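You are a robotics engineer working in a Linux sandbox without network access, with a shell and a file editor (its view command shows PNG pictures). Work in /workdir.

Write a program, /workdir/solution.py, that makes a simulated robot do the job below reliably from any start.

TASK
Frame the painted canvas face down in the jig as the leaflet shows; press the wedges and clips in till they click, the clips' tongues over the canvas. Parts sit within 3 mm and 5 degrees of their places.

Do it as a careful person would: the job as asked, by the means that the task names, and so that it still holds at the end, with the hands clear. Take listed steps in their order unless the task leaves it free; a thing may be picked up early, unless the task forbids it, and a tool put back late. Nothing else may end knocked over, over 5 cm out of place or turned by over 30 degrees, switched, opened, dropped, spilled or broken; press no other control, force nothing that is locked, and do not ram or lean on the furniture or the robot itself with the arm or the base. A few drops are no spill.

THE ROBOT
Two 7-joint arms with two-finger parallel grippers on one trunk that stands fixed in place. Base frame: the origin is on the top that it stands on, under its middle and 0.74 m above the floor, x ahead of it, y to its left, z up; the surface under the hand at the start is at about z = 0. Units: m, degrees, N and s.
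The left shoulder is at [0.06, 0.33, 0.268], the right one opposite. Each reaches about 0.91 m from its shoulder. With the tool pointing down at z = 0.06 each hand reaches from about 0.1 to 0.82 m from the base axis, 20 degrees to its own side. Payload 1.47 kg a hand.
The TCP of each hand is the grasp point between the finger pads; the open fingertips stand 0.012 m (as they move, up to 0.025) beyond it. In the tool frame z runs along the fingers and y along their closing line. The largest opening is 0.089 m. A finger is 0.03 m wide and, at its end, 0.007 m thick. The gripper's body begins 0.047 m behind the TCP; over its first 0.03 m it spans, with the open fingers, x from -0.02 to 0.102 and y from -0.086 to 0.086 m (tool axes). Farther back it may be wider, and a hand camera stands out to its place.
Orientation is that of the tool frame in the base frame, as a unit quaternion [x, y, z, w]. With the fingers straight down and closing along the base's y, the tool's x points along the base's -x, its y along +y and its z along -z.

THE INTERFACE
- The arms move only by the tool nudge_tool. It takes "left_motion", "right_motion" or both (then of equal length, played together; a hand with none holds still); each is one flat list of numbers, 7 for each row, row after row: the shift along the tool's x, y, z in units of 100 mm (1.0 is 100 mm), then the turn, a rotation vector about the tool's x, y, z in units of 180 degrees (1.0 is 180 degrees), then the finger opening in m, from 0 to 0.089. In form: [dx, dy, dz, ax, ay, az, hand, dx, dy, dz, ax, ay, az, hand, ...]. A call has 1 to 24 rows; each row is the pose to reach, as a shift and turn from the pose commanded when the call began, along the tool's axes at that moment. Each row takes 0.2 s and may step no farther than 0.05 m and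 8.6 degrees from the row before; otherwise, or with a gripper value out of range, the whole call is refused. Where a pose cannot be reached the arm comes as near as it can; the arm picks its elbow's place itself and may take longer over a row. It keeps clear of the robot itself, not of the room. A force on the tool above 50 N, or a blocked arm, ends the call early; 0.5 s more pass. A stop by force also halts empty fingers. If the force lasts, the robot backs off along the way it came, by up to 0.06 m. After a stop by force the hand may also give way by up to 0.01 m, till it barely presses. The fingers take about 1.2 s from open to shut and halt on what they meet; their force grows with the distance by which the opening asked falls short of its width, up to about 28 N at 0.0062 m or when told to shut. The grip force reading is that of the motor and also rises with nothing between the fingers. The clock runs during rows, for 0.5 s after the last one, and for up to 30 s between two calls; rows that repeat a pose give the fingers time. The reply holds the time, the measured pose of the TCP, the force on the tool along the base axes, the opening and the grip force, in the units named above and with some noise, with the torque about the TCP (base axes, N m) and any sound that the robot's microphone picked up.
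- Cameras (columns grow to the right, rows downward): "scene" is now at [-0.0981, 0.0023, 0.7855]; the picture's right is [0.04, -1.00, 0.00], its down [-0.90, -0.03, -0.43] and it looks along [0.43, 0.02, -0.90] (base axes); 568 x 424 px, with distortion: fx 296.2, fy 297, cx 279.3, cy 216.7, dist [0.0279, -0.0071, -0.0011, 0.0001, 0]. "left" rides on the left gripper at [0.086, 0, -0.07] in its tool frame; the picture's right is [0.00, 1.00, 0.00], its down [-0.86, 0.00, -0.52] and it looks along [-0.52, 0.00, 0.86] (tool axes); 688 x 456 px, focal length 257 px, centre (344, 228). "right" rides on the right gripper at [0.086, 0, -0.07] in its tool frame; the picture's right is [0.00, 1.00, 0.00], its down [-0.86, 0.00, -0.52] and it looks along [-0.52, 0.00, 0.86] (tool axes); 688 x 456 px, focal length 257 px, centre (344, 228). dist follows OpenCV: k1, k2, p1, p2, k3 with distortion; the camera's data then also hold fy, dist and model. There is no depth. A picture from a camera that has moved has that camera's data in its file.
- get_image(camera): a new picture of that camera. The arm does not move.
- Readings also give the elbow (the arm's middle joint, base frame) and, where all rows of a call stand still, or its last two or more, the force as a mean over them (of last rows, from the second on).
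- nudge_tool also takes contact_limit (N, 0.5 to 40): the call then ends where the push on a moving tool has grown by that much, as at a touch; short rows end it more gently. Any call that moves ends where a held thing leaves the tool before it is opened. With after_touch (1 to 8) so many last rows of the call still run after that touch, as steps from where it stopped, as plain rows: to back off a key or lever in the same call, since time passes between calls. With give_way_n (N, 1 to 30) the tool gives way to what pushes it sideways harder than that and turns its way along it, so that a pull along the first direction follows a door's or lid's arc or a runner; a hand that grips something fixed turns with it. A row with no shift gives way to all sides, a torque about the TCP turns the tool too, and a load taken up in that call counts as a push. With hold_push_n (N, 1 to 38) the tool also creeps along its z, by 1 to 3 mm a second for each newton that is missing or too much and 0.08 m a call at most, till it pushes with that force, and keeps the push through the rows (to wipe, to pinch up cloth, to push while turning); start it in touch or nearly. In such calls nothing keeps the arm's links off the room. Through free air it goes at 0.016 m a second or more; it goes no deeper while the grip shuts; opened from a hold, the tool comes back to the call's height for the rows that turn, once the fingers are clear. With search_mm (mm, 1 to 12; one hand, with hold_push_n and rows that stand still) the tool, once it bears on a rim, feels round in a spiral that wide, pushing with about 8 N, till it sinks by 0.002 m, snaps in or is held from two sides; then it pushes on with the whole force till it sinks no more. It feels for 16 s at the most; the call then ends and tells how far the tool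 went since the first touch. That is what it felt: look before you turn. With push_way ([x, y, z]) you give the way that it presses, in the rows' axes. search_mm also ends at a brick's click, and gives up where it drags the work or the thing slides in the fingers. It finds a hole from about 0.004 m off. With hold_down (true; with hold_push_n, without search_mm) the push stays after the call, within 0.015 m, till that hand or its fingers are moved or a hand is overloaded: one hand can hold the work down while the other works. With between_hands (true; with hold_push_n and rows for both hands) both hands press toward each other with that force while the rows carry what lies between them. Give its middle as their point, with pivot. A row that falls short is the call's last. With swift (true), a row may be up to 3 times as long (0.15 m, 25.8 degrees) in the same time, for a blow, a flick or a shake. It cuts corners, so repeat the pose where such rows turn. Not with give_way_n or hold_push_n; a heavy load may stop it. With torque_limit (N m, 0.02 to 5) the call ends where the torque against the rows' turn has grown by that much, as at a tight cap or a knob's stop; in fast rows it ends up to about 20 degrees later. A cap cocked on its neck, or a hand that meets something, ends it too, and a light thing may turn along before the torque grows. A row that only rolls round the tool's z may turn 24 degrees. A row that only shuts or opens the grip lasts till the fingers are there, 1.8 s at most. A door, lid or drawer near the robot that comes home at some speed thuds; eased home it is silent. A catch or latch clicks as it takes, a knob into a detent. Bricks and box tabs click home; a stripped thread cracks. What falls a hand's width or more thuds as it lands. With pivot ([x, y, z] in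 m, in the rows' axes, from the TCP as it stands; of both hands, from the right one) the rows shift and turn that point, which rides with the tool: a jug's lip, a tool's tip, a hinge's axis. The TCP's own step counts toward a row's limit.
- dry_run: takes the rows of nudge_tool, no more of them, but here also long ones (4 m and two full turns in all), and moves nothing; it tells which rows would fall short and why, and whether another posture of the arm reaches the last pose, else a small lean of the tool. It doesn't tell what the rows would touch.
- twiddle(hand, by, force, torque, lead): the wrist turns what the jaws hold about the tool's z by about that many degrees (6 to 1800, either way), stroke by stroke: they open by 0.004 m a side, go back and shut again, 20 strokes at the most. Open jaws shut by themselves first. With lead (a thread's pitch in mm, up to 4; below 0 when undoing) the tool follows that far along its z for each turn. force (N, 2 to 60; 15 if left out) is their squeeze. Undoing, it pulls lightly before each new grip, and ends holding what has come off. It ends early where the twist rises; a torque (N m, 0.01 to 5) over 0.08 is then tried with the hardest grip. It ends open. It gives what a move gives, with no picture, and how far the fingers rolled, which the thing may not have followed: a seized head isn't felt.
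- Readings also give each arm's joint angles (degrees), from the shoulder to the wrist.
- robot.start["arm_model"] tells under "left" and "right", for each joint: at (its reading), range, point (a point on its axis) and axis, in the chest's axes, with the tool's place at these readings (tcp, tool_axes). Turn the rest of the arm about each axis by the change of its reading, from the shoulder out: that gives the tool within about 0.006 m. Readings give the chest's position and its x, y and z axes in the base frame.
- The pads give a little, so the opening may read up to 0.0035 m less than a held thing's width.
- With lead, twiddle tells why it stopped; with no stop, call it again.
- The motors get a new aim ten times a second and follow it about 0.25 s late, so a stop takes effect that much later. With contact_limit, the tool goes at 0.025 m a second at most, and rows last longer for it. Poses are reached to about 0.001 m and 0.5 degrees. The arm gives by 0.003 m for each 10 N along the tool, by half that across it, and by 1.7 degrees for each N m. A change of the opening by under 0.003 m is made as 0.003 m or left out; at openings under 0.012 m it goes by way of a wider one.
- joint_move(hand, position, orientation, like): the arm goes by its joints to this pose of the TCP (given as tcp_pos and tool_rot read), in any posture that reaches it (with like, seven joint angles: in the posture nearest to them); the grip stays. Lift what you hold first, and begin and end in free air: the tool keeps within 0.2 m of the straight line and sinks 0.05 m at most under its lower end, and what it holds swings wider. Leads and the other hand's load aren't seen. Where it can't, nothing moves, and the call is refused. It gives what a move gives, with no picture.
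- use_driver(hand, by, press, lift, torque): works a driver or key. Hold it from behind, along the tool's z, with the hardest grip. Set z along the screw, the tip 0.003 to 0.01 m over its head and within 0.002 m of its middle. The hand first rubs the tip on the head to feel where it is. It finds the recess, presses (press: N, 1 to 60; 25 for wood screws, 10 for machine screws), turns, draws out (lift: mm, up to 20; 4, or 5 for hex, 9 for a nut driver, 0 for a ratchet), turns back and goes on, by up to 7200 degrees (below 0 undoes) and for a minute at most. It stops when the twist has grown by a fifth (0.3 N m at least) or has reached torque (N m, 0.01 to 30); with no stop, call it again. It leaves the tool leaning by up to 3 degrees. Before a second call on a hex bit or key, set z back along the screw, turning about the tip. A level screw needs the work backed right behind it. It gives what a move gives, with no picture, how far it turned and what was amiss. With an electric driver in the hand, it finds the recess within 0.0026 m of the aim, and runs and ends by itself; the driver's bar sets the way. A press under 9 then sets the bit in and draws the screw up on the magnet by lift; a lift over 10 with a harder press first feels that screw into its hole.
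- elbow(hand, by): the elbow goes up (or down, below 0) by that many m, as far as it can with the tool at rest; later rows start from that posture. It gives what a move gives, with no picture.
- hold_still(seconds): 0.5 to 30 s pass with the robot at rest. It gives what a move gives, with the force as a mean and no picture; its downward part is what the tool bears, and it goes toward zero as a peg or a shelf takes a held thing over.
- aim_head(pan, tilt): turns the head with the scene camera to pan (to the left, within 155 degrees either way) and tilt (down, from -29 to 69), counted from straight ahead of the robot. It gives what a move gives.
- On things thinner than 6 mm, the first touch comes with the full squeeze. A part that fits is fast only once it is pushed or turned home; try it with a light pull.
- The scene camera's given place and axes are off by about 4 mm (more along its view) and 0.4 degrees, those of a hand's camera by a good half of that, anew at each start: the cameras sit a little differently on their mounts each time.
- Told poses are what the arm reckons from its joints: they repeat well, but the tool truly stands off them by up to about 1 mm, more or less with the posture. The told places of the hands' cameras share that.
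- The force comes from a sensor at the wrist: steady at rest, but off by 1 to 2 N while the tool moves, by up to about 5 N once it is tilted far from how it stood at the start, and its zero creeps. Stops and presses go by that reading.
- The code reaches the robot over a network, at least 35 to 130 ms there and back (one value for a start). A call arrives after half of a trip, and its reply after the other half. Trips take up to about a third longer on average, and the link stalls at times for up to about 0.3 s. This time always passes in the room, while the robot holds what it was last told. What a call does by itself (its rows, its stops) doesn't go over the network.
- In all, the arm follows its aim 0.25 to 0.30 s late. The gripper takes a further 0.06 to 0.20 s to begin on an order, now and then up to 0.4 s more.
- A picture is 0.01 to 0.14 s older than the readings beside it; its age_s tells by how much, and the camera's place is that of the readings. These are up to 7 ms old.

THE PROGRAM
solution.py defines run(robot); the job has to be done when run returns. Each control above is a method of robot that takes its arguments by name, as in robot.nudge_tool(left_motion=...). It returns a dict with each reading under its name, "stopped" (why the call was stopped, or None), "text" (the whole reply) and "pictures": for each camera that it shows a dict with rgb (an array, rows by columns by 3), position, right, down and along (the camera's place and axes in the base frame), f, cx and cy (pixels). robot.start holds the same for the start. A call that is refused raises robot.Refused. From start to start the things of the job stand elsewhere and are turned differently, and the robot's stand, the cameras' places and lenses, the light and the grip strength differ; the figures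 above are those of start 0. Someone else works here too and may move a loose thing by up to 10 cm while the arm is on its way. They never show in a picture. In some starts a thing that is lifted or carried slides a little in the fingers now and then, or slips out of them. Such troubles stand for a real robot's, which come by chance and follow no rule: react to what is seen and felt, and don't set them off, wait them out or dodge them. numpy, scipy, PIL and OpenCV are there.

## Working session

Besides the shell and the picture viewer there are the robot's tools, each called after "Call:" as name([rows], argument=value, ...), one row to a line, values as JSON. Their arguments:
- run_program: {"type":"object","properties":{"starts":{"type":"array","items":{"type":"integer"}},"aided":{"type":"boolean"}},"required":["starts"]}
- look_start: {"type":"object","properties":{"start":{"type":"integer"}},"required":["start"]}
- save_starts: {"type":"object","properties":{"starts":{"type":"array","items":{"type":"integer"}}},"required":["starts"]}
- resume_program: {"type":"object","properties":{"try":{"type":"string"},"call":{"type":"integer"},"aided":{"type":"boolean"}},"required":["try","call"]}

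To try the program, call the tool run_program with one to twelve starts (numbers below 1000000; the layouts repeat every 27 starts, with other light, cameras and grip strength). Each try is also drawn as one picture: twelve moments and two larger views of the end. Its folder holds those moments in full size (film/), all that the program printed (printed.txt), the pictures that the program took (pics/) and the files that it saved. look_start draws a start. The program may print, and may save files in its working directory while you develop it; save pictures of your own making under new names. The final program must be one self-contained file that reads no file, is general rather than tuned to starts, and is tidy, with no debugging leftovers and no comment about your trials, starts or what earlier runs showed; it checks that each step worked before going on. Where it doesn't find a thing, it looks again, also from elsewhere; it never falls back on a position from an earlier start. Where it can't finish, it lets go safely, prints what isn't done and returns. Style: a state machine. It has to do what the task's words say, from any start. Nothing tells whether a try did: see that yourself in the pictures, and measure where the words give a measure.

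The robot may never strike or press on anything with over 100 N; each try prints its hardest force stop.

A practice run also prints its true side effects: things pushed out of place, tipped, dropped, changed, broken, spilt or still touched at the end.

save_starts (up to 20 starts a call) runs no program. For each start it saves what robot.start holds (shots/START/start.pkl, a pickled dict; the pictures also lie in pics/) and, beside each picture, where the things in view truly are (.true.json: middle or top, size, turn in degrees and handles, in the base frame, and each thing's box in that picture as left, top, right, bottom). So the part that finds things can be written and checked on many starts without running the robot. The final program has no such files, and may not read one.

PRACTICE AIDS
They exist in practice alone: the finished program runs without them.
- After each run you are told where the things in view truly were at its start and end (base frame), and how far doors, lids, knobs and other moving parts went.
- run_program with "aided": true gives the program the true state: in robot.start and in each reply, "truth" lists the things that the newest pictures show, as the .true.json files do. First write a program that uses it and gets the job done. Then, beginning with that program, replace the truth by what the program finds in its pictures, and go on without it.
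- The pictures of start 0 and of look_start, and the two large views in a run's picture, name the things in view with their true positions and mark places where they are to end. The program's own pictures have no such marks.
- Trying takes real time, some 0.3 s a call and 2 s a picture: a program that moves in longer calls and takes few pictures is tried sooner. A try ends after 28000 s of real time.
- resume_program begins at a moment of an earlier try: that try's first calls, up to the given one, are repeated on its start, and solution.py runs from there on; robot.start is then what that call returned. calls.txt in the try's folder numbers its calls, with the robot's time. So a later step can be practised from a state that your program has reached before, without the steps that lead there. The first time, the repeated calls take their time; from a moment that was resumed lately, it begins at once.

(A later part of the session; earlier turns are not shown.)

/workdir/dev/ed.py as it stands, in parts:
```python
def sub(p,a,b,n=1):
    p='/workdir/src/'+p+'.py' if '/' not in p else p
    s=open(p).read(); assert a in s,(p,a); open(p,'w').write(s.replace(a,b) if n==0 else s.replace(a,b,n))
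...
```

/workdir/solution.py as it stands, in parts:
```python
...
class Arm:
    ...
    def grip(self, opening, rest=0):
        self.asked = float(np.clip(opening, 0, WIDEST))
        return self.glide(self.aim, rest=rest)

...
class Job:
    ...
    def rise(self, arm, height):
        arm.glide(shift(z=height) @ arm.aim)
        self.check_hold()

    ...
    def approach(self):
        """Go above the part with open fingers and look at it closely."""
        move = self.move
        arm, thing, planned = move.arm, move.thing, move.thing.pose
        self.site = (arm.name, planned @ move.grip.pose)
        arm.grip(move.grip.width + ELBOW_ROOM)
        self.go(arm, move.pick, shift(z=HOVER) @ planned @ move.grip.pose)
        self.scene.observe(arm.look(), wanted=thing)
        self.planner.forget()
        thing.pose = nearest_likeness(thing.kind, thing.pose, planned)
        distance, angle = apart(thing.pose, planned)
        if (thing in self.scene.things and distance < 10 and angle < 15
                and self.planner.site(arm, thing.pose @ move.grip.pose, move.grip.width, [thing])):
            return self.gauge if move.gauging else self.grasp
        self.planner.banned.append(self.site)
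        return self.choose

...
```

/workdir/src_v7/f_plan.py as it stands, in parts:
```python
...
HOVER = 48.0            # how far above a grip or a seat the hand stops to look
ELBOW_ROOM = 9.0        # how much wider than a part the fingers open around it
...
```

```bash
cd /workdir; cat src/e_scene.py
```

```text
# ------------------------------------------------------------------ what stands on the bench

COUNTS = {'leaflet': 1, 'jig': 1, 'canvas': 1, 'block': 1, 'moulding': 4, 'clip': 4, 'wedge': 4}
COLOURS = {'leaflet': 'white', 'jig': 'dark', 'canvas': 'white', 'block': 'wood', 'moulding': 'wood',
           'clip': 'lighter', 'wedge': 'darker', 'pad': 'dark'}
SMALL = ('clip', 'wedge')
# The directions, in a part's own frame, that can point up when it lies still.
RESTS = {'clip': [Y, -Y, -Z, X, unit(np.array([-15.5, 0, 27]))], 'wedge': [Z, Y, X]}
OVERTURNED = shift(z=WEDGE_HEIGHT) @ turn(X, 180)     # pictures hardly tell a wedge's foot from its head
GOOD_MATCH, PERCHED_MATCH, SURE_MATCH = 0.45, 0.58, 0.72
MAP_STEP, RELIEF_STEP = 5.0, 1.5
TOLERANCE = {'moulding': 2.8, 'wedge': 2.8, 'canvas': 3.2, 'clip': 2.2}     # how far a corner may seem off its place
IN_HAND, FIXED = ('hand', 0), ('bench', 0)


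def rectangle(x0, x1, y0, y1):
    return [(x0, y0), (x1, y0), (x1, y1), (x0, y1)]


def square(half):
    return rectangle(-half, half, -half, half)


# Large things as seen from above: a height, the headings to try, and patches that have
# (1) or lack (-1) the thing's colour, painted in this order.
PLANS = {
    'leaflet': (0, range(-40, 41, 3), [(rectangle(-30, 20, -240, 240), -1), (rectangle(0, 20, -211, 211), 1)]),
    'jig': (PLATE_TOP, range(0, 90, 3), [(square(150), -1), (square(124), 1)]),
    'canvas': (21, range(0, 90, 5), [(square(100), -1), (square(76), 1), (square(51), -1), (square(42), 0)]),
    'moulding': (BACK_TOP, range(0, 180, 4), [(rectangle(-118, 118, -33, 33), -1), (rectangle(-95, 95, -17, 17), 1)]),
}


@dataclass(eq=False)
class Thing:
    kind: str
    pose: np.ndarray
    score: float = 0.0
    seen_from: float = np.inf       # the distance of the look that gave its pose
    seat: tuple = None              # where it has been put: see Scene.seat_pose, IN_HAND and FIXED
    clicked: bool = False           # whether it has clicked in its seat
    home: bool = False              # whether it is known to be pressed home still
    failures: int = 0
    perched: bool = False           # whether it lies on something else than the mat, perhaps aslant
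    tumbled: bool = False           # whether it is a wedge that may stand on its head

    @property
    def shape(self):
        return SHAPES[self.kind]

    @property
    def middle(self):
        return apply(self.pose, self.shape.middle)

    @property
    def loose(self):
        return self.seat is None or self.seat[0] == 'block'

    @property
    def framed(self):
        return self.seat is not None and self.seat[0] == self.kind

    def distance(self, points):
        return self.shape.coarse.moved(self.pose).distance(points).min()


def laid_down(kind, pose):
    """The pose of a part that is turned as in the given one and lies on the bench, its middle over the origin."""
    corners, middle = apply(pose, SHAPES[kind].corners), apply(pose, SHAPES[kind].middle)
    return shift(-middle[0], -middle[1], -corners[:, 2].min()) @ pose


def resting(kind, up):
    return laid_down(kind, align(up, Z))


def nearest_rest(kind, pose):
    """The direction that points up once a part that is let go in this pose lies still."""
    return max(RESTS.get(kind, [Z]) + [-Z, -Y, -X] * (kind == 'wedge'), key=lambda up: up @ pose[2, :3])


def settled(kind, pose):
    """The pose in which a part comes to lie when it is let go on the mat."""
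    level = align(pose[:3, :3] @ nearest_rest(kind, pose), Z) @ pose
    return shift(*apply(pose, SHAPES[kind].middle)[:2]) @ laid_down(kind, level)


def let_down(kind, pose, solids):
    """The pose in which a level, flat part comes to rest on whatever is under it."""
    shape = SHAPES[kind]
    middle, points = apply(pose, shape.middle), apply(pose, shape.skin[shape.skin[:, 2] < 0.1][::3])
    levers = np.c_[(points - middle)[:, :2], np.ones(len(points))]
    *slope, lift = linprog(Z, -levers, points[:, 2] - solids.top(points), bounds=(None, None)).x
    return shift(*middle + lift * Z) @ align(Z, unit(np.array([-slope[0], -slope[1], 1]))) @ shift(*-middle) @ pose


def skin_in_view(kind, pose, view, screens):
    """The pixels of a thing's surface that a picture shows, which of them face up, and their share."""
    shape = SHAPES[kind]
    every = max(1, len(shape.skin) // 500)
    points, normals = apply(pose, shape.skin[::every]), shape.skin_normals[::every] @ pose[:3, :3].T
    facing = (unit(view.eye - points) * normals).sum(axis=1) > 0.2
    facing[facing] = ~shape.solids.moved(pose).hide(points[facing], view.eye)
    points, normals = points[facing], normals[facing]
    shown = view.shows(points, screens)
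    return view.project(points[shown])[0], normals[shown, 2] > 0.45, shown.sum() / max(len(shown), 1)


def mat_around(kind, pose, view, screens):
    """How much of the bench just around a thing's foot looks like the mat."""
    corners = apply(pose, SHAPES[kind].corners)
    outline = cv2.convexHull(corners[corners[:, 2] < corners[:, 2].min() + 45, :2].astype(np.float32))[:, 0].astype(float)
    sides = np.roll(outline, -1, axis=0) - outline
    outward = unit(sides)[:, ::-1] * (1, -1) * (24 if kind == 'canvas' else 9)
    points = np.concatenate([start + out + np.arange(0, 1, 8 / max(np.linalg.norm(side), 8))[:, None] * side
                             for start, out, side in zip(outline, outward, sides)])
    points = np.c_[points, np.full(len(points), 0.5)]
    points = points[view.shows(points, [SHAPES[kind].coarse.moved(pose), *screens])]
    return (view.at(view.mat, view.project(points)[0]).sum() + 1) / (len(points) + 1)


def match_score(kind, pose, view, screens):
    """How well edges bear a thing out, from 0 to 1, how well its colour does, and how much is in view."""
    pixels, on_top, share = skin_in_view(kind, pose, view, screens)
    if not on_top.any():
        return 0.0, 0.0, 0.0
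    solid = 1 - view.at(view.colours['mat'], pixels).mean()
    coloured = min(1.0, view.at(view.colours[COLOURS[kind]], pixels[on_top]).mean() / 0.6)
    return edge_support(SHAPES[kind], pose, view, screens) * solid, coloured, share


def template_poses(kind, view, unknown, count):
    """The likeliest poses of a large thing, from a map of the picture as if seen from above."""
    height, headings, patches = PLANS[kind]
    points = level_grid(view.ground(view.centre, height), 560, MAP_STEP)
    pixels, depth = view.project(points)
    evidence = (2 * view.colours[COLOURS[kind]] - 1) * unknown - (view.free & ~unknown) * 0.5
    chart = sample_image(evidence.astype(np.float32), pixels) * (depth > 20)
    half = int(max(np.linalg.norm(patch, axis=1).max() for patch, _ in patches) / MAP_STEP) + 1
    answers = []
    for heading in headings:
        stencil = np.zeros((2 * half + 1,) * 2, np.float32)
        for patch, value in patches:
            corners = np.array(patch) @ turn(Z, heading)[:2, :2].T / MAP_STEP + half
            cv2.fillPoly(stencil, [np.rint(16 * corners).astype(np.int32)], value, shift=4)
        stencil /= np.where(stencil > 0, (stencil > 0).sum(), 2 * (stencil < 0).sum())
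        answers.append(cv2.filter2D(chart, -1, stencil, borderType=cv2.BORDER_CONSTANT))
    answers, poses = np.array(answers), []
    for _ in range(count):
        index, row, column = np.unravel_index(answers.argmax(), answers.shape)
        if answers[index, row, column] < 0.55:
            break
        poses.append(shift(*points[row, column, :2], PAD_TOP * (kind == 'canvas')) @ turn(Z, headings[index]))
        similar = np.abs((np.array(headings) - headings[index] + 45) % 90 - 45) < 25
        answers[similar, max(row - 6, 0):row + 7, max(column - 6, 0):column + 7] = -1
    return poses


def edge_answers(view, pixels, known):
    """For eight directions, how much each of these pixels looks like a new edge across that direction."""
    slopes = np.array([sample_image(slope, pixels) for slope in view.slopes])
    normals = circle(1.0, sides=16)[:8]
    sizes = np.linalg.norm(np.tensordot(normals, slopes, 1), axis=3)
    answers = ramp(sizes, 2, 6) * (sizes / (sizes.max(axis=0) + 1e-6)) ** 4
    answers = np.where(view.at(known, pixels), 0.4, answers).astype(np.float32)
    return np.array([cv2.GaussianBlur(cv2.dilate(answer, np.ones((2, 2), np.uint8)), (3, 3), 0) for answer in answers])


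def edge_pattern(shape, pose, view, every):
    """The pixels of a model's edges in a picture, which of the eight directions lies across each, and their weights."""
    chosen, outline = shape.edges_seen(apply(inverse(pose), view.eye), every)
    pixels, ahead = (view.project(apply(pose, shape.points[chosen] + k * shape.tangents[chosen]))[0] for k in (0, 1))
    along = ahead - pixels
    directions = (np.arctan2(along[:, 0], -along[:, 1]) % np.pi * 8 / np.pi).astype(int) % 8
    weights = np.linalg.norm(along, axis=1) * np.where(outline, 1.0, 0.3)
    return pixels, directions, weights / weights.sum()


def best_distinct(kind, trials, count, spacing=np.inf):
    """The poses of the best (value, pose), without those that are much like a better one."""
    poses = []
    for _, pose in sorted(trials, key=lambda trial: -trial[0])[:10 * count]:
        gaps = (apart(nearest_likeness(kind, pose, other), other) for other in poses)
        if len(poses) < count and all(distance > spacing or angle > 25 for distance, angle in gaps):
            poses.append(pose)
    return poses


def blobs(view, marked):
    """The middle pixel, mask and area of each patch of marked pixels that may be a small part."""
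    marked = cv2.morphologyEx(marked.astype(np.uint8), cv2.MORPH_OPEN, np.ones((3, 3), np.uint8))
    _, labels, stats, centres = cv2.connectedComponentsWithStats(marked)
    for label in range(1, len(centres)):
        spot = view.ground(centres[label], 8)
        area = stats[label, cv2.CC_STAT_AREA] * (view.project(spot)[1] / view.focal) ** 2
        if 70 < area < 2500 and spot[0] > -30 and np.linalg.norm(spot - view.eye) < 600:
            yield centres[label], labels == label, area


def small_poses(kind, view, evidence, pixel):
    """The likeliest poses of a small part on the mat near a pixel, by its outline and its edges."""
    shape, spot = SHAPES[kind], view.ground(pixel, 8)
    half = int(1.3 * view.focal * shape.radius / view.project(spot)[1]) + 4
    scale = min(1.0, 30 / half)
    size, reach = round(half * scale), round(0.6 * half * scale)
    cells = np.arange(-size - reach, size + reach + 1) / scale
    pixels = pixel + np.stack(np.meshgrid(cells, cells), axis=-1)
    patch = sample_image(evidence, pixels)
    windows = sliding_window_view(edge_answers(view, pixels, evidence == 0), (2 * reach + 1,) * 2, axis=(1, 2))
    trials = []
    for up, heading in itertools.product(RESTS[kind], range(0, 360, 12)):
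        pose = shift(*spot[:2]) @ turn(Z, heading) @ resting(kind, up)
        stencil = np.zeros((2 * size + 1,) * 2, np.uint8)
        for corners in shape.corner_sets:
            outline = (view.project(apply(pose, corners))[0] - pixel) * scale + size
            cv2.fillConvexPoly(stencil, cv2.convexHull(np.rint(16 * outline).astype(np.int32)), 1, shift=4)
        weights = 2.0 * stencil - grown(stencil, 2)
        answer = cv2.matchTemplate(patch, weights.astype(np.float32), cv2.TM_CCORR) / np.abs(weights).sum()
        marks, directions, weights = edge_pattern(shape, pose, view, 3)
        column, row = np.rint((marks - pixel) * scale + size).astype(int).clip(0, 2 * size).T
        _, value, _, corner = cv2.minMaxLoc(answer + 2 * np.tensordot(weights, windows[directions, row, column], 1))
        moved = view.ground(pixel + cells[np.array(corner) + size], 8) - spot
        trials.append((value, shift(*moved) @ pose))
    return best_distinct(kind, [trial for trial in trials if trial[0] > 1.0], 4)


def strange_spots(views, relief, screens, count=6):
    """Where the known surface looks different from different sides, as it does under an unknown thing."""
    def blurred(chart):
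        return cv2.GaussianBlur(chart, (0, 0), 6 / RELIEF_STEP)

    level, charts = grown(relief[..., 2], 1) + grown(-relief[..., 2], 1) < 2, []
    for view in views:
        shown = 1 - grown(1.0 - level * [view.shows(row + 0.5 * Z, screens) for row in relief], 1)
        light = np.log(sample_image(view.soft.mean(axis=2), view.project(relief)[0]))
        charts.append((shown, light - blurred(light * shown) / (blurred(shown) + 1e-6)))
    excess, weight = np.zeros((2, *level.shape))
    for (shown, detail), (other_shown, other) in itertools.permutations(charts, 2):
        beyond = np.maximum(detail - grown(other, 1), -detail - grown(-other, 1))
        excess += shown * other_shown * (beyond - 0.005).clip(0, 0.06)
        weight += shown * other_shown
    strangeness, spots = blurred(excess) / (blurred(weight) + 1.5), []
    while len(spots) < count and strangeness.max() > 0.005:
        spots.append(relief.reshape(-1, 3)[strangeness.argmax()] * (1, 1, 0))
        strangeness[np.linalg.norm(relief[..., :2] - spots[-1][:2], axis=2) < 22] = 0
    return spots


def perched_poses(kind, ups, views, answers, relief, spot):
    """The likeliest poses of a small part on the relief near a spot, with one of these directions up."""
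    shape, places, trials = SHAPES[kind], level_grid(spot, 20, 2.5).reshape(-1, 3), []
    quarters = (places[:, :2] > spot[:2]) @ (1, 2)
    for up, heading in itertools.product(ups, range(0, 360, 18)):
        pose = turn(Z, heading) @ resting(kind, up)
        under = apply(pose, shape.points[::len(shape.points) // 60])
        cells = np.rint((places[:, None] + under - relief[0, 0]) / RELIEF_STEP).astype(int).clip(0, len(relief) - 1)
        lifted = places + (relief[cells[..., 1], cells[..., 0], 2] - under[:, 2]).max(axis=1)[:, None] * Z
        middle, values = lifted.mean(axis=0), 0
        for view, answer in zip(views, answers):
            pixels, directions, weights = edge_pattern(shape, shift(*middle) @ pose, view, 4)
            ways = view.project(lifted + 8 * Z)[0] - view.project(middle + 8 * Z)[0]
            values = values + view.at(answer, pixels + ways[:, None], directions) @ weights
        trials += [(values[k], shift(*lifted[k]) @ pose) for k in {np.argmax(values * (quarters == q)) for q in range(4)}]
    return best_distinct(kind, trials, 8, 6)


class Scene:
    """The things found so far, kept up to date with every picture."""

    def __init__(self, arms):
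        self.arms, self.things, self.lost = arms, [], []
        self.snags = []         # the seats that a part would not go into
        self.upset = False      # whether a wedge has fallen, so that it may lie any way up
        self.posts = [prism(circle(66, *arm.base[:2]), 0, 340) for arm in arms]
        self.posts += [box((arm.base[0] - 115, arm.base[0]), arm.base[1] + (-30, 30) * np.ones(2), (0, 70))
                       for arm in arms]
        self.posts.append(prism(circle(52), 0, 800, circle(60, -50)))
        self.trunk = Solids.around(self.posts)
< truncated lines 279-340 >
...ps)

    def mat_places(self, thing, ups):
        """The (pose, seat, cost) of ways to lay a part on bare mat with one of these directions up."""
        return [(shift(*spot) @ turn(Z, heading) @ resting(thing.kind, up), None, 2 + 0.3 * rank)
                for rank, spot in enumerate(self.free_spots(thing, thing.shape.radius + 30) if ups else [])
                for up in ups for heading in range(0, 360, 45)]

    def free_spots(self, thing, radius):
        """A few spots of bare mat, well apart and within easy reach, the handiest for both arms first."""
        bare = self.on_mat & (self.solids([thing]).distance(self.cells + 2 * Z) > 0)
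        grid = bare.reshape(len(np.unique(self.cells[:, 0])), -1).astype(np.uint8)
        room = 20 * cv2.distanceTransform(np.pad(grid, 1), cv2.DIST_L2, 5)[1:-1, 1:-1].ravel() - 10
        strains = [np.maximum(np.abs(np.linalg.norm(self.cells - arm.base, axis=1) - 450) - 160, 0) for arm in self.arms]
        costs = np.sum(strains, axis=0) + np.linalg.norm(self.cells - self.one('jig').middle, axis=1) / 5
        costs[(room < radius) | (self.solids([thing]).distance(self.cells + 2 * Z) < 0.7 * radius)] = np.inf
        spots = []
        while len(spots) < 5 and np.isfinite(costs.min()):
            spots.append(self.cells[costs.argmin()])
            costs[np.linalg.norm(self.cells - spots[-1], axis=1) < 120] = np.inf
        return spots

    def sweep(self, kind):
        """Spots from which to see the loose parts of a kind again, then the jig and the whole mat, row by row."""
        mat, things = self.cells[self.on_mat], [thing for thing in self.of_kind(kind) if thing.loose]
        grid = [np.array([x, y, 0.0]) for k, y in enumerate(range(-720, 721, 240)) for x in (130, 330, 530)[::(-1) ** k]]
        return ([thing.middle * (1, 1, 0) for thing in things + [self.one('jig')]]
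                + [spot for spot in grid if not len(mat) or np.linalg.norm(mat - spot, axis=1).min() < 90])

    @staticmethod
    def carries(thing, tool):
        """Whether the hand works on top of this thing, so that it may come very close to it."""
        return thing.kind == 'block' and thing.distance(apply(tool, [(0, 0, 25)])) < 18 and tool[2, 3] > BLOCK_TOP + 12

    def solids(self, without=(), fine=False):
        """The robot's trunk and all things, with pockets filled and room around the trunk unless fine."""
        return Solids.joined([self.trunk if fine else self.fixed] + [
            (thing.shape.solids if fine else thing.shape.coarse).moved(thing.pose)
            for thing in self.things if thing not in without])

    def screens(self, *without):
        """What may hide a thing from the camera: everything else."""
        return [self.solids(without)]

    def obstacles(self, without=()):
        """What the arms must avoid; till the leaflet is found, it may stand anywhere."""
        unseen = [] if self.one('leaflet') else [Solids.around([box((-100, 900), (-1200, 1200), (0, 262))])]
        return Solids.joined([self.solids(without)] + unseen)

    def find_landmarks(self, view):
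        """Look for the jig and the leaflet with a camera whose true place is not known yet."""
        for kind in ('leaflet', 'jig'):
            if not self.one(kind):
                self._find_large(kind, view, FLOATING)

    def locate(self, view):
        """Correct the arm's told position against the jig and the frame, then the mouldings in it."""
        framed, moved = [thing for thing in self.of_kind('moulding') if thing.framed], np.zeros(6)
        for reach in (6, 4, 3, 2):
            found = [match_edges(view, thing.shape, thing.pose, reach, self.screens(thing))
                     for thing in framed + [self.one('jig')]]
            step = edge_step(found, [edges.jacobian(np.eye(4)) for edges in found],
                             spread_of((0.5, 0.5, 0.1), (0, 0, 0)), moved, reach)
            moved += step
            view.arm.revise(step[:3])
        for thing in framed:
            self.refit(thing, view, SETTLED)

    def refit(self, thing, view, spread):
        thing.pose = fit_pose(thing.shape, thing.pose, [view], spread, (6, 4, 3, 2, 2), self.screens(thing))

    def sits(self, thing, view):
        """Whether a part is in its seat, for all that a picture shows."""
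        screens, corners = self.screens(thing), thing.shape.corners
        pose = fit_pose(thing.shape, thing.pose, [view], screens=screens)
        seat = nearest_likeness(thing.kind, self.seat_pose(thing.seat), pose)
        score, _, share = match_score(thing.kind, pose, view, screens)
        off = np.linalg.norm((apply(pose, corners) - apply(seat, corners))[:, :2], axis=1).max()
        print('sits', thing.kind, d6(seat, pose), round(off, 1), round(score, 2), round(share, 2))
        return share < 0.25 or score > 0.3 and off <= TOLERANCE[thing.kind]

    def lose(self, thing):
        if thing in self.things:
            self.things.remove(thing)
            self.lost.append(thing)

    def observe(self, view, wanted=None):
        """Update the loose things that a picture shows, drop those that have gone and add new ones.

        The wanted thing stays only if the picture bears it out.
        """
        doubted = [thing for thing in self.things if thing.loose and self._in_doubt(thing, view)]
        self.things = [thing for thing in self.things if thing not in doubted]
        known = len(self.things)
        for kind in PLANS:
            if any(COLOURS[other] == 'wood' if kind == 'moulding' else other == kind for other in self.missing()):
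                self._find_large(kind, view)
        while self._find_small(view):
            pass
        found = self.things[known:]
        for thing in doubted:
            self._settle(thing, view, found, thing is wanted and not thing.perched)
        shown = view.shows(self.cells, self.screens()) & (np.linalg.norm(self.cells - view.eye, axis=1) < 650)
        self.on_mat[shown] = view.at(view.mat, view.project(self.cells[shown])[0]) > 0.5

    def find_perched(self, kind, spot, views, poses):
        """Look for a part on top of other things, in pictures of a spot from several sides; poses are first guesses."""
        best, reaches = None, (5, 4, 3, 3, 2, 2) if kind in SMALL else (10, 8, 6, 4, 3, 2, 2)
        for guesses in itertools.chain([poses], self._perched_guesses(kind, spot, views)):
            found = self._best([(kind, pose) for pose in guesses], views, reaches, TUMBLED)
            best = max(filter(None, (best, found)), key=self.merit, default=None)
            if best and best.score > SURE_MATCH:
                break
        if best:
            self.things.append(best)

    def _perched_guesses(self, kind, spot, views):
        """Batches of poses to try for a perched part, the likeliest first."""
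        solids = self.solids(fine=True)
        if kind in SMALL:
            relief = level_grid(spot, 150, RELIEF_STEP)
            relief[..., 2] = [solids.top(row) for row in relief]
            answers = [self._new_edges(view) for view in views]
            slants = [up for up in sphere(90) if kind not in SYMMETRIES or up[1] >= 0]
            for place in strange_spots(views, relief, [solids]):
                yield [pose for ups in (RESTS[kind], slants) for pose in perched_poses(kind, ups, views, answers, relief, place)]
        for view in views * (kind not in SMALL):
            for trials in self._large_trials(kind, view):
                yield [let_down(kind, shift(*height * (view.eye - pose[:3, 3]) / view.eye[2]) @ pose, solids)
                       for each, pose in trials if each == kind for height in (0, 12, 24)]

    def _in_doubt(self, thing, view):
        """Whether a thing is sought anew: as it is not where it was, or is small and now seen from nearer."""
        distance = np.linalg.norm(thing.middle - view.eye)
        share = skin_in_view(thing.kind, thing.pose, view, self.screens(thing))[2]
        if distance > 600 or share < 0.4:
            return False
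        on_mat = thing.kind in SMALL and not thing.seat and not thing.perched
        if on_mat and share > 0.7 and distance / share < 0.8 * thing.seen_from:
            return True
        return self._track(thing, view, self.screens(thing)) < GOOD_MATCH

    def _track(self, thing, view, screens):
        """Fit a thing near its known pose and give the score; a good fit from near enough is kept."""
        distance = np.linalg.norm(thing.middle - view.eye)
        wide = int(np.clip(1200 / distance, 3, 9))
        pose = fit_pose(thing.shape, thing.pose, [view], LYING, (wide, wide, 3, 2, 2), screens)
        score, _, share = match_score(thing.kind, pose, view, screens)
        if score >= GOOD_MATCH and (distance < 1.2 * share * thing.seen_from or apart(pose, thing.pose)[0] > distance / 80):
            thing.pose, thing.score, thing.seen_from = pose, score, distance / share
        return score

    def _settle(self, thing, view, found, strict):
        """Decide whether a doubted thing is one of those just found, is as it was, or has gone."""
        rivals = [new for new in found if new.distance(thing.middle[None]) < 4 or new.kind == thing.kind
                  and (np.linalg.norm(new.middle - thing.middle) < thing.shape.radius or COUNTS[new.kind] == 1)]
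        rival = min(rivals, key=lambda new: np.linalg.norm(new.middle - thing.middle), default=None)
        screens = self.screens(rival)
        pixels = skin_in_view(thing.kind, thing.pose, view, screens)[0]
        score = self._track(thing, view, screens)
        if rival:
            found.remove(rival)
            better = self.merit(rival) > self.merit(thing) - thing.score + score or score < GOOD_MATCH - 0.1
            if better and rival.kind != thing.kind:
                return self.lost.append(thing)
            if better and thing.kind == 'wedge' and rival.pose[:3, 2] @ thing.pose[:3, 2] < -0.7:
                rival.pose = fit_pose(rival.shape, rival.pose @ OVERTURNED, [view], screens=screens)
            if better:
                vars(thing).update(vars(rival), failures=thing.failures, tumbled=thing.tumbled)
            self.things.remove(rival)
        elif score < GOOD_MATCH and thing.kind != 'leaflet' and (
                strict or thing.kind in SMALL and score < 0.25 and np.linalg.norm(thing.middle - view.eye) < 320
                or view.at(view.colours['mat'], pixels).sum() >= 0.4 * len(pixels)):
            return self.lost.append(thing)
        return self.things.append(thing)

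    def _unknown(self, view, grow, kinds=SHAPES):
        """The pixels that no known thing of these kinds accounts for."""
        unknown = view.free & ~view.silhouette(self.posts, np.eye(4))
        for thing in self.things:
            if thing.kind in kinds:
                unknown &= ~view.silhouette(thing.shape.corner_sets, thing.pose, grow)
        return unknown

    def _new_edges(self, view):
        """For eight directions, how near each pixel is to an edge that no known thing accounts for."""
        known = np.zeros(view.size, np.uint8)
        for thing in self.things:
            edges = match_edges(view, thing.shape, thing.pose, 2, self.screens(thing))
            for pixel in np.rint(view.project(edges.points)[0]).astype(int):
                cv2.circle(known, pixel, 2, 1, -1)
        answers = edge_answers(view, np.stack(np.indices(view.size)[::-1], axis=-1), (known > 0) | ~view.free)
        return np.array([cv2.GaussianBlur(grown(answer, 1), (0, 0), 1.0) for answer in answers])

    def _best(self, trials, views, reaches, spread=LYING):
        """Fit each (kind, pose) and give the best as a new thing, or None if the pictures bear none out."""
        screens, solids, perched, found = self.screens(), self.solids(fine=True), spread is TUMBLED, []
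        for kind, pose in trials:
            shape, sightings = SHAPES[kind], []
            pose = fit_pose(shape, pose, views, spread, reaches, screens)
            for view in views:
                score, coloured, share = match_score(kind, pose, view, screens)
                if (share > (0.3 if kind == 'leaflet' else 0.55)
                        and mat_around(kind, pose, view, screens) > (0.6 if kind in SMALL else 0.45)):
                    sightings.append((score * coloured, np.linalg.norm(apply(pose, shape.middle) - view.eye) / share))
            if len(sightings) > perched and np.mean(sightings, axis=0)[0] > (PERCHED_MATCH if perched else GOOD_MATCH):
                body = apply(pose, shape.points[shape.points[:, 2] >= 0][::5])      # a pin may be in a hole
                gap = solids.distance(body).min()
                if gap > -2.8 and min(gap, body[:, 2].min()) < 9 or kind in ('leaflet', 'jig'):
                    found.append(Thing(kind, pose, *np.mean(sightings, axis=0), perched=perched,
                                       tumbled=self.upset and kind == 'wedge'))
        return max(found, key=self.merit, default=None)

    def _large_trials(self, kind, view):
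        """For each place where a new large thing may lie, the kinds and poses to try."""
        alike = [other for other in SHAPES if COLOURS[other] == COLOURS[kind]] + ['canvas', 'leaflet']
        for pose in template_poses(kind, view, self._unknown(view, 1, alike), 2 * COUNTS[kind] + 3):
            pixels = skin_in_view(kind, pose, view, ())[0]
            if len(pixels) and view.at(self._unknown(view, 1, alike), pixels).mean() > 0.6:
                yield [(kind, pose)] if kind != 'moulding' else [('block', pose)] + [
                    (kind, pose @ half @ shift(along, -17)) for half in QUARTERS[::2] for along in (-8, 8)]

    def _find_large(self, kind, view, spread=LYING):
        reaches = (12, 10, 8, 5, 4, 3, 2) if kind == 'leaflet' else (6, 5, 4, 3, 2)
        for trials in self._large_trials(kind, view):
            found = self._best(trials, [view], reaches, spread)
            if found:
                self.things.append(found)
                if kind == 'canvas' and not self.one('pad'):
                    self.things.append(Thing('pad', shift(z=-PAD_TOP) @ found.pose, seat=FIXED))

    def _find_small(self, view):
        """Try each blob on the mat that no known thing accounts for; tells whether one may hold a further part."""
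        evidence, more = ((1 - 2 * view.mat) * self._unknown(view, 2)).astype(np.float32), False
        for pixel, blob, area in blobs(view, evidence > 0):
            kinds = [kind for kind, least in (('clip', 0.08), ('wedge', 0.7))
                     if view.colours[COLOURS[kind]][blob].mean() > least]
            trials = [(kind, pose) for kind in kinds for pose in small_poses(kind, view, evidence, pixel)]
            found = self._best(trials, [view], (3, 3, 2, 2))
            if found:
                self.things.append(found)
                left = blob & ~view.silhouette(found.shape.corner_sets, found.pose, 2)
                more |= 70 < area * left.sum() / blob.sum() < 0.8 * area
        return more
```

```bash
cd /workdir/dev; python3 - <<'P'
from ed import *
sub('g_job',"""        arm.grip(move.grip.width + ELBOW_ROOM)
        self.rise(arm, HOVER)
        return self.check
""","""        pressing = arm.pose[2, 3] - arm.aim[2, 3]
        if pressing > 0.4:      # else the fingers would sink as they open
            self.rise(arm, pressing)
        arm.grip(move.grip.width + ELBOW_ROOM)
        self.rise(arm, HOVER)
        return self.check
""")
P
python3 build.py t_log,t_x; cd ..; python3 -c "import ast;ast.parse(open('solution.py').read())"; cat src/t_x.py; cat src/f_plan.py
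```

```text
def STOP(job,name): return job.troubles>8 or job.sweeps>1 or job.plans>90
# ------------------------------------------------------------------ planning

HOVER = 48.0            # how far above a grip or a seat the hand stops to look
ELBOW_ROOM = 9.0        # how much wider than a part the fingers open around it
TRAVEL_MARGIN = 9.0
LEANS = (0, 15, -15, 25, -25, 35, -35, 50, -50, 60, -60)
ROLL_LEANS = (20, 13, 27, 34, 45, 56, 63, 70)


@dataclass(eq=False)
class Pinch:
    """Two opposite faces of a part that the pads can close on, and the patches that they must cover."""
    axis: np.ndarray
    centre: np.ndarray
    width: float
    patches: list
    cost: float = 0.0
    give: float = 0.0       # by how much the part may squash or turn narrower between the pads
    rough: bool = False     # whether it serves only to move the part to another spot of the mat


def patch(xs, ys, zs):
    return box(*[np.linspace(values[0], values[-1], 12 if len(values) > 1 else 1) for values in (xs, ys, zs)])


def moulding_pinch(x, rough=False):
    return Pinch(Y, np.array([x, 15, 12]), BACK_WIDTH, [patch((x - 13, x + 13), (15,), (9, 17))], abs(x) / 15, 0, rough)


PINCHES = {
    'moulding': [moulding_pinch(x) for x in (0, -22, 22)],
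    'canvas': [Pinch(q[:3, 0], apply(q, (59.2, 0, 12)), CANVAS_HALF - CANVAS_OPENING,
                     [apply(q, patch((59.2,), (-13, 13), (11, 17)))], give=14.0) for q in QUARTERS],
    'wedge': [Pinch(Y, 7.5 * Z, 11.6, [patch((x,), (0,), (0, 15)) for x in (-10.8, 10.8)]),
              Pinch(X, 7.5 * Z, 21.7, [patch((0,), (-5.8, 5.8), (0, 15))], 1.0),
              Pinch(Z, 7.5 * Z, WEDGE_HEIGHT, [patch((-10.8, 10.8), (-5.8, 5.8), (7.5,))], 1.0)],
    'clip': [Pinch(Y, 6 * Z, 16.0, [patch((-8, 8), (0,), (0, 12))]),
             Pinch(X, np.array([10, 0, 7]), 36.0, [patch((10,), (-8, 8), zs) for zs in ((0, 12), (7.5, 10.4))], 0.5)],
}
# In a part's own frame: the height of whatever surrounds it in its seat, and how low fingers may go.
SEAT_RIM = {'moulding': LIP_TOP, 'canvas': BACK_TOP - LIP_TOP, 'wedge': BACK_TOP - POCKET_FLOOR, 'clip': 0.0}
SEAT_FLOORS = {'moulding': (8.4,), 'canvas': (11.0,), 'wedge': (8.0, 5.5), 'clip': (1.2, -3.0)}


@dataclass(eq=False)
class Grip:
    """The tool's pose in a part's frame while it holds the part."""
    pose: np.ndarray
    pinch: Pinch
    short: float        # how far above its seat the part is when the fingertips reach the seat's rim
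    cost: float

    @property
    def width(self):
        return self.pinch.width


@dataclass(eq=False)
class Move:
    """One pick and place: where the part goes, and the arm's postures above both ends."""
    thing: Thing
    arm: Arm
    grip: Grip
    target: np.ndarray
    seat: tuple
    pick: np.ndarray
    place: np.ndarray
    cost: float
    gauging: bool = False       # whether the part is only felt where it stands

    @property
    def outcome(self):
        """Where the part lies after the move."""
        return self.target if self.seat else settled(self.thing.kind, self.target)


def pad_places(pinch, rotation, floors):
    """Where the TCP goes so that the pads cover most of a pinch but keep above each (up, height), and that share.

    A rough pinch is also taken off the middle of the pads, which spares a neighbour on the other side.
    """
    across, along, tip = rotation[:, 0], rotation[:, 2], tip_reach(pinch.width)
    offsets = box(np.arange(-20, 20.1, 0.5), np.arange(-8, 14, 0.25))
    tips = pinch.centre + offsets @ np.array([across, along])
    cover = np.ones(len(tips))
    for points in pinch.patches:
        local = (points - pinch.centre) @ np.c_[across, along]
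        inside = (np.abs(local[:, 0] - offsets[:, :1]) < FINGER_HALF - 1) & (local[:, 1] < offsets[:, 1:] - 0.5)
        cover = np.minimum(cover, inside.mean(axis=1))
    for up, height in floors:
        cover[tips @ up - FINGER_HALF * abs(across @ up) < height] = 0
    merit = cover - 0.002 * np.abs(offsets[:, 0]) + 0.002 * np.minimum(offsets[:, 1], 8)
    for allowed in [offsets[:, 0] == side for side in range(-20, 21, 5)] if pinch.rough else [np.abs(offsets[:, 0]) <= 16]:
        best = np.argmax(merit + 2 * allowed)
        yield tips[best] - tip * along, cover[best]


def rough_pinches(kind, up):
    """Pinches that serve only to move a part aside: near a moulding's ends, across a small part anyhow."""
    shape = SHAPES[kind]
    if kind == 'moulding':
        yield from (moulding_pinch(x, rough=True) for x in (0, -45, 45, -60, 60))
    for heading in range(0, 180, 18) if kind in SMALL else ():
        frame = align(Z, up) @ turn(Z, heading)
        corners = apply(inverse(frame), shape.corners)
        middle, width = (corners.min(axis=0) + corners.max(axis=0)) / 2, np.ptp(corners[:, 0])
        yield Pinch(frame[:3, 0], apply(frame, middle), width, [shape.skin[::9]], float(heading % 90 > 0), width - 6, True)


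def grips_between(kind, up_now, up_next, seated, rough):
    """The ways to hold a part that has one direction up when it is taken and another when it is put."""
    corners, grips = SHAPES[kind].corners, []
    for pinch in rough_pinches(kind, up_now) if rough else PINCHES[kind]:
        if max(abs(pinch.axis @ up_now), abs(pinch.axis @ up_next)) > 0.4:
            continue
        start, end = (unit(up - (up @ pinch.axis) * pinch.axis) for up in (up_now, up_next))
        roll = math.degrees(math.atan2(np.cross(start, end) @ pinch.axis, start @ end))
        if abs(roll) > 100:
            continue
        leans = [roll / 2 + lean for lean in LEANS] if abs(roll) < 50 else np.sign(roll) * np.array(ROLL_LEANS)
        rims = [(Z, height) for height in SEAT_FLOORS[kind]] if seated else [(start, (corners @ start).min())]
        for (rank, lean), rim in itertools.product(enumerate(leans), rims):
            along = -apply(turn(pinch.axis, lean), start)
            rotation = np.c_[np.cross(pinch.axis, along), pinch.axis, along]
            floors = [(up, (corners @ up).min() + 1.2) for up in (start, end) if kind != 'clip' or up[2] < 0.95]
            if kind == 'moulding' or kind == 'clip' and start[2] > 0.95:
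                floors.append((Z, SEAT_FLOORS[kind][0]))
            for position, cover in pad_places(pinch, rotation, floors + [rim]):
                lowest = position[2] + tip_reach(pinch.width) * along[2] - FINGER_HALF * abs(rotation[2, 0])
                short = max(0.0, SEAT_RIM[kind] + 0.5 - lowest) * seated
                if cover > (0.15 if rough else 0.3):
                    cost = pinch.cost + 0.7 * ((rank + 1) // 2) + 6 * max(0, 0.45 + 0.4 * rough - cover) + 0.3 * short
                    grips += [Grip(make_pose(rotation, position) @ half, pinch, short, cost) for half in QUARTERS[::2]]
    return grips


class Planner:
    """Finds grips, postures and paths that keep the arms and their loads clear of everything."""

    def __init__(self, scene):
        self.scene, self.known_grips, self.sites = scene, {}, {}
        self.banned = []        # the arms' names and tool poses at which something went wrong
        self.set_aside = []     # the parts that had to be moved aside

    def link_room(self, arm, balls, solids, parked):
        """How far the links keep from the bench, the things, the other arm and their own shoulder."""
        other = next(each for each in self.scene.arms if each is not arm)
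        links = balls[:, 3:len(LINK_RADII)]
        room = (np.minimum(solids.distance(links), links[..., 2]) - LINK_RADII[3:]).min(axis=1)
        others = other.balls((other.home if parked else other.joints)[None])[1][0]
        between = np.linalg.norm(balls[:, 1:, None] - others, axis=3) - ARM_GAPS[1:]
        own = np.linalg.norm(balls[:, 8:, None] - balls[:, None, :2], axis=3) - OWN_GAPS
        return np.min([room, between.min(axis=(1, 2)), own.min(axis=(1, 2))], axis=0)

    def site(self, arm, tool, width, without=(), hover=HOVER):
        """The cost and posture for coming straight down to a tool pose, or None where the arm can't."""
        key = (arm.name, tool.round(2).tobytes(), width, tuple(without), hover)
        if key not in self.sites:
            self.sites[key] = self._site(arm, tool, width, without, hover)
        return self.sites[key]

    def _site(self, arm, tool, width, without, hover):
        if np.linalg.norm(tool[:2, 3] - arm.base[:2]) > 900 or any(
                name == arm.name and max(apart(tool, pose)) < 8 for name, pose in self.banned):
            return None
        points = apply(tool, np.concatenate([hand_points(width + gap, 3.5) for gap in {0, ELBOW_ROOM * (width > 0)}]))
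        points = points + np.array([0, 10, hover])[:, None, None] * Z
        near = [thing for thing in self.scene.things if thing not in without
                and np.linalg.norm(thing.middle - tool[:3, 3]) < thing.shape.radius + 230]
        firm = [thing for thing in near if thing.seat or thing.kind == 'jig' or self.scene.carries(thing, tool)]
        if points[..., 2].min() < 0.5 or any(thing.distance(points) < 0.2 for thing in firm):
            return None
        room = min([self.scene.fixed.distance(points).min() - 3]
                   + [thing.distance(points) - 4 * (thing.kind == 'leaflet') for thing in near if thing not in firm])
        low = arm.postures(tool) if room > 1.5 else []
        if not len(low):
            return None
        high, reached = arm.solve(shift(z=hover) @ tool, low)
        solids = self.scene.solids(without)
        links = np.minimum(*(self.link_room(arm, arm.balls(joints)[1], solids, True) for joints in (low, high)))
        costs = (np.abs(low[:, 2]) + 0.15 * np.maximum(12 - links, 0) + 0.35 * max(7 - room, 0)
                 + 3 * np.maximum(np.abs(low[:, 3] - 2.0) - 0.85, 0) + 3 * np.maximum(np.abs(low[:, 6]) - 2.7, 0))
        costs[~(reached & arm.comfortable(high) & (links > 0))] = np.inf
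        return (costs.min(), high[costs.argmin()]) if np.isfinite(costs.min()) else None

    def forget(self):
        self.sites = {}

    def grips(self, kind, pose, target, seated=False, rough=False):
        key = (kind, tuple(pose[2, :3].round(2)), tuple(target[2, :3].round(2)), seated, rough)
        if key not in self.known_grips:
            self.known_grips[key] = grips_between(kind, pose[2, :3], target[2, :3], seated, rough)
        return self.known_grips[key]

    def moves(self, thing, pose, targets, rough=False):
        """Every workable move of a part from a pose to one of the (target, seat, cost), the likeliest first."""
        trials = []
        for target, seat, cost in targets:
            grips = self.grips(thing.kind, pose, target, seat is not None, rough)
            tools = np.array([pose, target])[:, None] @ np.reshape([grip.pose for grip in grips], (-1, 4, 4))
            low_camera = np.maximum(-tools[..., 2, 0], 0).sum(axis=0)
            for arm in self.scene.arms:
                reach = np.linalg.norm(tools[..., :2, 3] - 250 * tools[..., :2, 2] - arm.base[:2], axis=-1)
                strain = np.maximum(np.abs(reach - 450) - 170, 0).sum(axis=0) / 50
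                trials += [(cost + grips[k].cost + 2 * low_camera[k], strain[k], arm, grips[k], target, seat)
                           for k in np.flatnonzero(reach.max(axis=0) < 800)]
        for cost, _, arm, grip, target, seat in sorted(trials, key=lambda trial: trial[0] + trial[1]):
            pick = self.site(arm, pose @ grip.pose, grip.width, [thing])
            place = pick and self.site(arm, shift(z=grip.short) @ target @ grip.pose, grip.width, [thing])
            if place:
                travel = np.abs(pick[1] - place[1]).max() / 8
                yield Move(thing, arm, grip, target, seat, pick[1], place[1], cost + pick[0] + place[0] + travel)

    def chain(self, thing, pose, seats, length):
        """The first of so many moves that bring a part from a pose into one of the seats, and their cost."""
        if length == 1:
            moves = itertools.islice(self.moves(thing, pose, seats), 12)
            return min(moves, key=lambda move: move.cost, default=None)
        if not any(self.site(arm, pose @ grip.pose, grip.width, [thing]) for arm in self.scene.arms
                   for grip in self.grips(thing.kind, pose, pose)):
            return None
        found, tried = [], []
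        for move in self.moves(thing, pose, self.scene.stations(thing, pose, length - 1)):
            if any(move.target is target for target in tried):
                continue
            tried.append(move.target)
            rest = self.chain(thing, move.outcome, seats, length - 1)
            if rest:
                move.cost += rest.cost + 1
                found.append(move)
            if len(found) >= (4 if length == 2 else 1) or len(tried) >= (30 if length == 2 else 8):
                break
        return min(found, key=lambda move: move.cost, default=None)

    def next_move(self, kind):
        """The handiest move that brings a loose part of this kind nearer to a seat, or None."""
        loose = sorted((thing for thing in self.scene.of_kind(kind) if thing.loose),
                       key=lambda thing: (thing.seat is None, thing.failures, -thing.score))
        for thing in loose:
            doubtful = thing.tumbled and thing.pose[2, 2] > 0.9 and thing.failures < 5
            move = doubtful and (self.gauging(thing) or self.move_aside(thing))
            if move:
                return move
        for length in range(1, 5):
            moves = (self.chain(thing, thing.pose, self.scene.open_seats(thing), length) for thing in loose)
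            moves = list(itertools.islice(filter(None, moves), 4 if length == 1 else 2))
            if moves:
                return min(moves, key=lambda move: move.cost + 3 * move.thing.failures)
        hindering = [other for other in self.scene.things if other.loose and other.kind in PINCHES and other not in loose
                     and (other.perched or any(other.distance(thing.middle[None]) < 40 for thing in loose))]
        return next(filter(None, map(self.move_aside, loose + hindering)), None)

    def gauging(self, thing):
        """A move that brings the fingers straight down over a part on the mat, or None."""
        for move in self.moves(thing, thing.pose, [(thing.pose, None, 0.0)] * (not thing.perched)):
            if move.grip.pose[2, 2] < -0.999:
                return replace(move, gauging=True)
        return None

    def move_aside(self, thing):
        """A move to bare mat, by any grip at all, for a part that is hemmed in or is in the way."""
        if self.set_aside.count(thing) >= 3:
            return None
        places = self.scene.mat_places(thing, [nearest_rest(thing.kind, thing.pose)])[:24]
        moves = itertools.islice(self.moves(thing, thing.pose, places, thing.kind != 'canvas'), 40)
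        move = min(moves, key=lambda move: move.cost, default=None)
        self.set_aside += [thing] * (move is not None)
        return move

    def viewpoint(self, arm, spot, distances, avoid=()):
        """A posture from which the arm's camera sees a spot, from other directions than those to avoid."""
        solids, trials = self.scene.solids(), []
        for (rank, distance), slant, heading in itertools.product(enumerate(distances), (20, 0, 35), range(0, 360, 30)):
            camera = (shift(*spot) @ turn(Z, heading) @ turn(X, 180 - slant) @ shift(z=-distance) @ turn(X, -11))
            tool = camera @ inverse(arm.mount)
            nearest = min([np.linalg.norm(unit(camera[:3, 3] - spot) - other) for other in avoid], default=1)
            wrist = np.linalg.norm(apply(tool, (0, 0, -250))[:2] - arm.base[:2])
            if wrist < 800 and not solids.hide((spot + 45 * Z)[None], camera[:3, 3])[0]:
                trials.append((rank + abs(slant - 20) / 25 + apart(tool, arm.pose)[1] / 150
                               + max(abs(wrist - 450) - 170, 0) / 60 + 4 * max(1 - 2 * nearest, 0), tool))
        for _, tool in sorted(trials, key=lambda trial: trial[0])[:70]:
            site = self._site(arm, tool, arm.asked, (), 0.0)
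            if site and site[0] < 2.2 and self.room(arm, site[1][None], self.outline(arm), solids)[0] > TRAVEL_MARGIN:
                return site[1], tool
        return None

    @staticmethod
    def outline(arm, load=None):
        """Points over the hand and over the (shape, pose in the tool frame) that it carries."""
        points = [hand_points(max(arm.width, 0), 8)]
        if load:
            points += [apply(load[1], each[::len(each) // 150 + 1]) for each in (load[0].points, load[0].skin)]
        return np.concatenate(points)

    def room(self, arm, joints, outline, solids):
        poses, balls = arm.balls(joints)
        points = apply_many(poses, outline)
        return np.minimum(np.minimum(solids.distance(points), points[..., 2]).min(axis=1),
                          self.link_room(arm, balls, solids, False) + TRAVEL_MARGIN)

    def path(self, arm, goal, outline, without=(), low=False):
        """Postures that lead to the goal, each reached from the last by turning all joints evenly."""
        shares = np.linspace(0, 1, 5)[:, None]
        seeds = arm.joints + shares * (goal - arm.joints)
        poses = arm.forward(seeds)[0]
        poses[:, 2, 3] = poses[0, 2, 3] + shares[:, 0] * (poses[-1, 2, 3] - poses[0, 2, 3])
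        detours = [shift(x, 0, z) for x in (0, -70, -150, 70, 150) for z in (0, 30, 90, 200, 330)]
        vias, reached = arm.solve(np.concatenate([d @ poses for d in detours]), np.tile(seeds, (len(detours), 1)))
        nodes = np.r_[[arm.joints, goal, *arm.trail[-8:]], vias[reached & arm.comfortable(vias)]]
        solids = self.scene.obstacles(without)
        for margin in (TRAVEL_MARGIN, TRAVEL_MARGIN / 3):
            route = self._route(arm, nodes, lambda joints: self.room(arm, joints, outline, solids), margin, low)
            if route:
                return nodes[route]
        raise Trouble(f'no clear path for the {arm.name} arm')

    @staticmethod
    def _route(arm, nodes, room, margin, low):
        """The shortest way from the first posture to the second by way of the others, or None."""
        places, rooms = arm.forward(nodes)[0][:, :3, 3], {}
        level = max(places[0, 2], places[1, 2])

        def room_at(node):
            if node not in rooms:
                rooms[node] = room(nodes[[node]])[0]
            return rooms[node]

        def length(a, b):
            return (np.abs(nodes[a] - nodes[b]).max() + np.linalg.norm(places[a] - places[b]) / 400 + 0.5
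                    + max(places[b, 2] - level, 0) / (25 if low else 300))

        def is_free(a, b):
            if b > 1 and room_at(b) < margin:
                return False
            count = int(np.abs(nodes[a] - nodes[b]).max() / 0.1 + np.linalg.norm(places[a] - places[b]) / 25) + 3
            shares = np.linspace(0, 1, count)[:, None]
            joints = nodes[a] + shares * (nodes[b] - nodes[a])
            way = arm.forward(joints)[0][:, :3, 3]
            stray = way - places[a] - shares * (places[b] - places[a])
            if (np.linalg.norm(stray, axis=1).max() > 140 or way[:, 2].min() < way[[0, -1], 2].min() - 30
                    or low and stray[:, 2].max() > 25):
                return False
            # Next to an end that is itself in a tight place, less room will do.
            needs = [room_at(end) - 1 + np.linalg.norm(way - places[end], axis=1) / 8 for end in (a, b)]
            needs = np.minimum(margin, np.min(needs, axis=0))
            return all((room(joints[first::6]) > needs[first::6]).all() for first in (3, 0, 5, 2, 4, 1) if first < count)

        queue, came_from, checks = [(0.0, 0.0, 0, 0)], {}, 0
        while queue and checks < 1500:
            _, cost, node, before = heapq.heappop(queue)
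            checks += node not in came_from
            if node in came_from or node and not is_free(before, node):
                continue
            came_from[node] = before
            if node == 1:
                route = [1]
                while came_from[route[-1]]:
                    route.append(came_from[route[-1]])
                return route[::-1]
            for other in set(range(1, len(nodes))) - set(came_from):
                total = cost + length(node, other)
                heapq.heappush(queue, (total + (length(other, 1) if other > 1 else 0), total, other, node))
        return None
```

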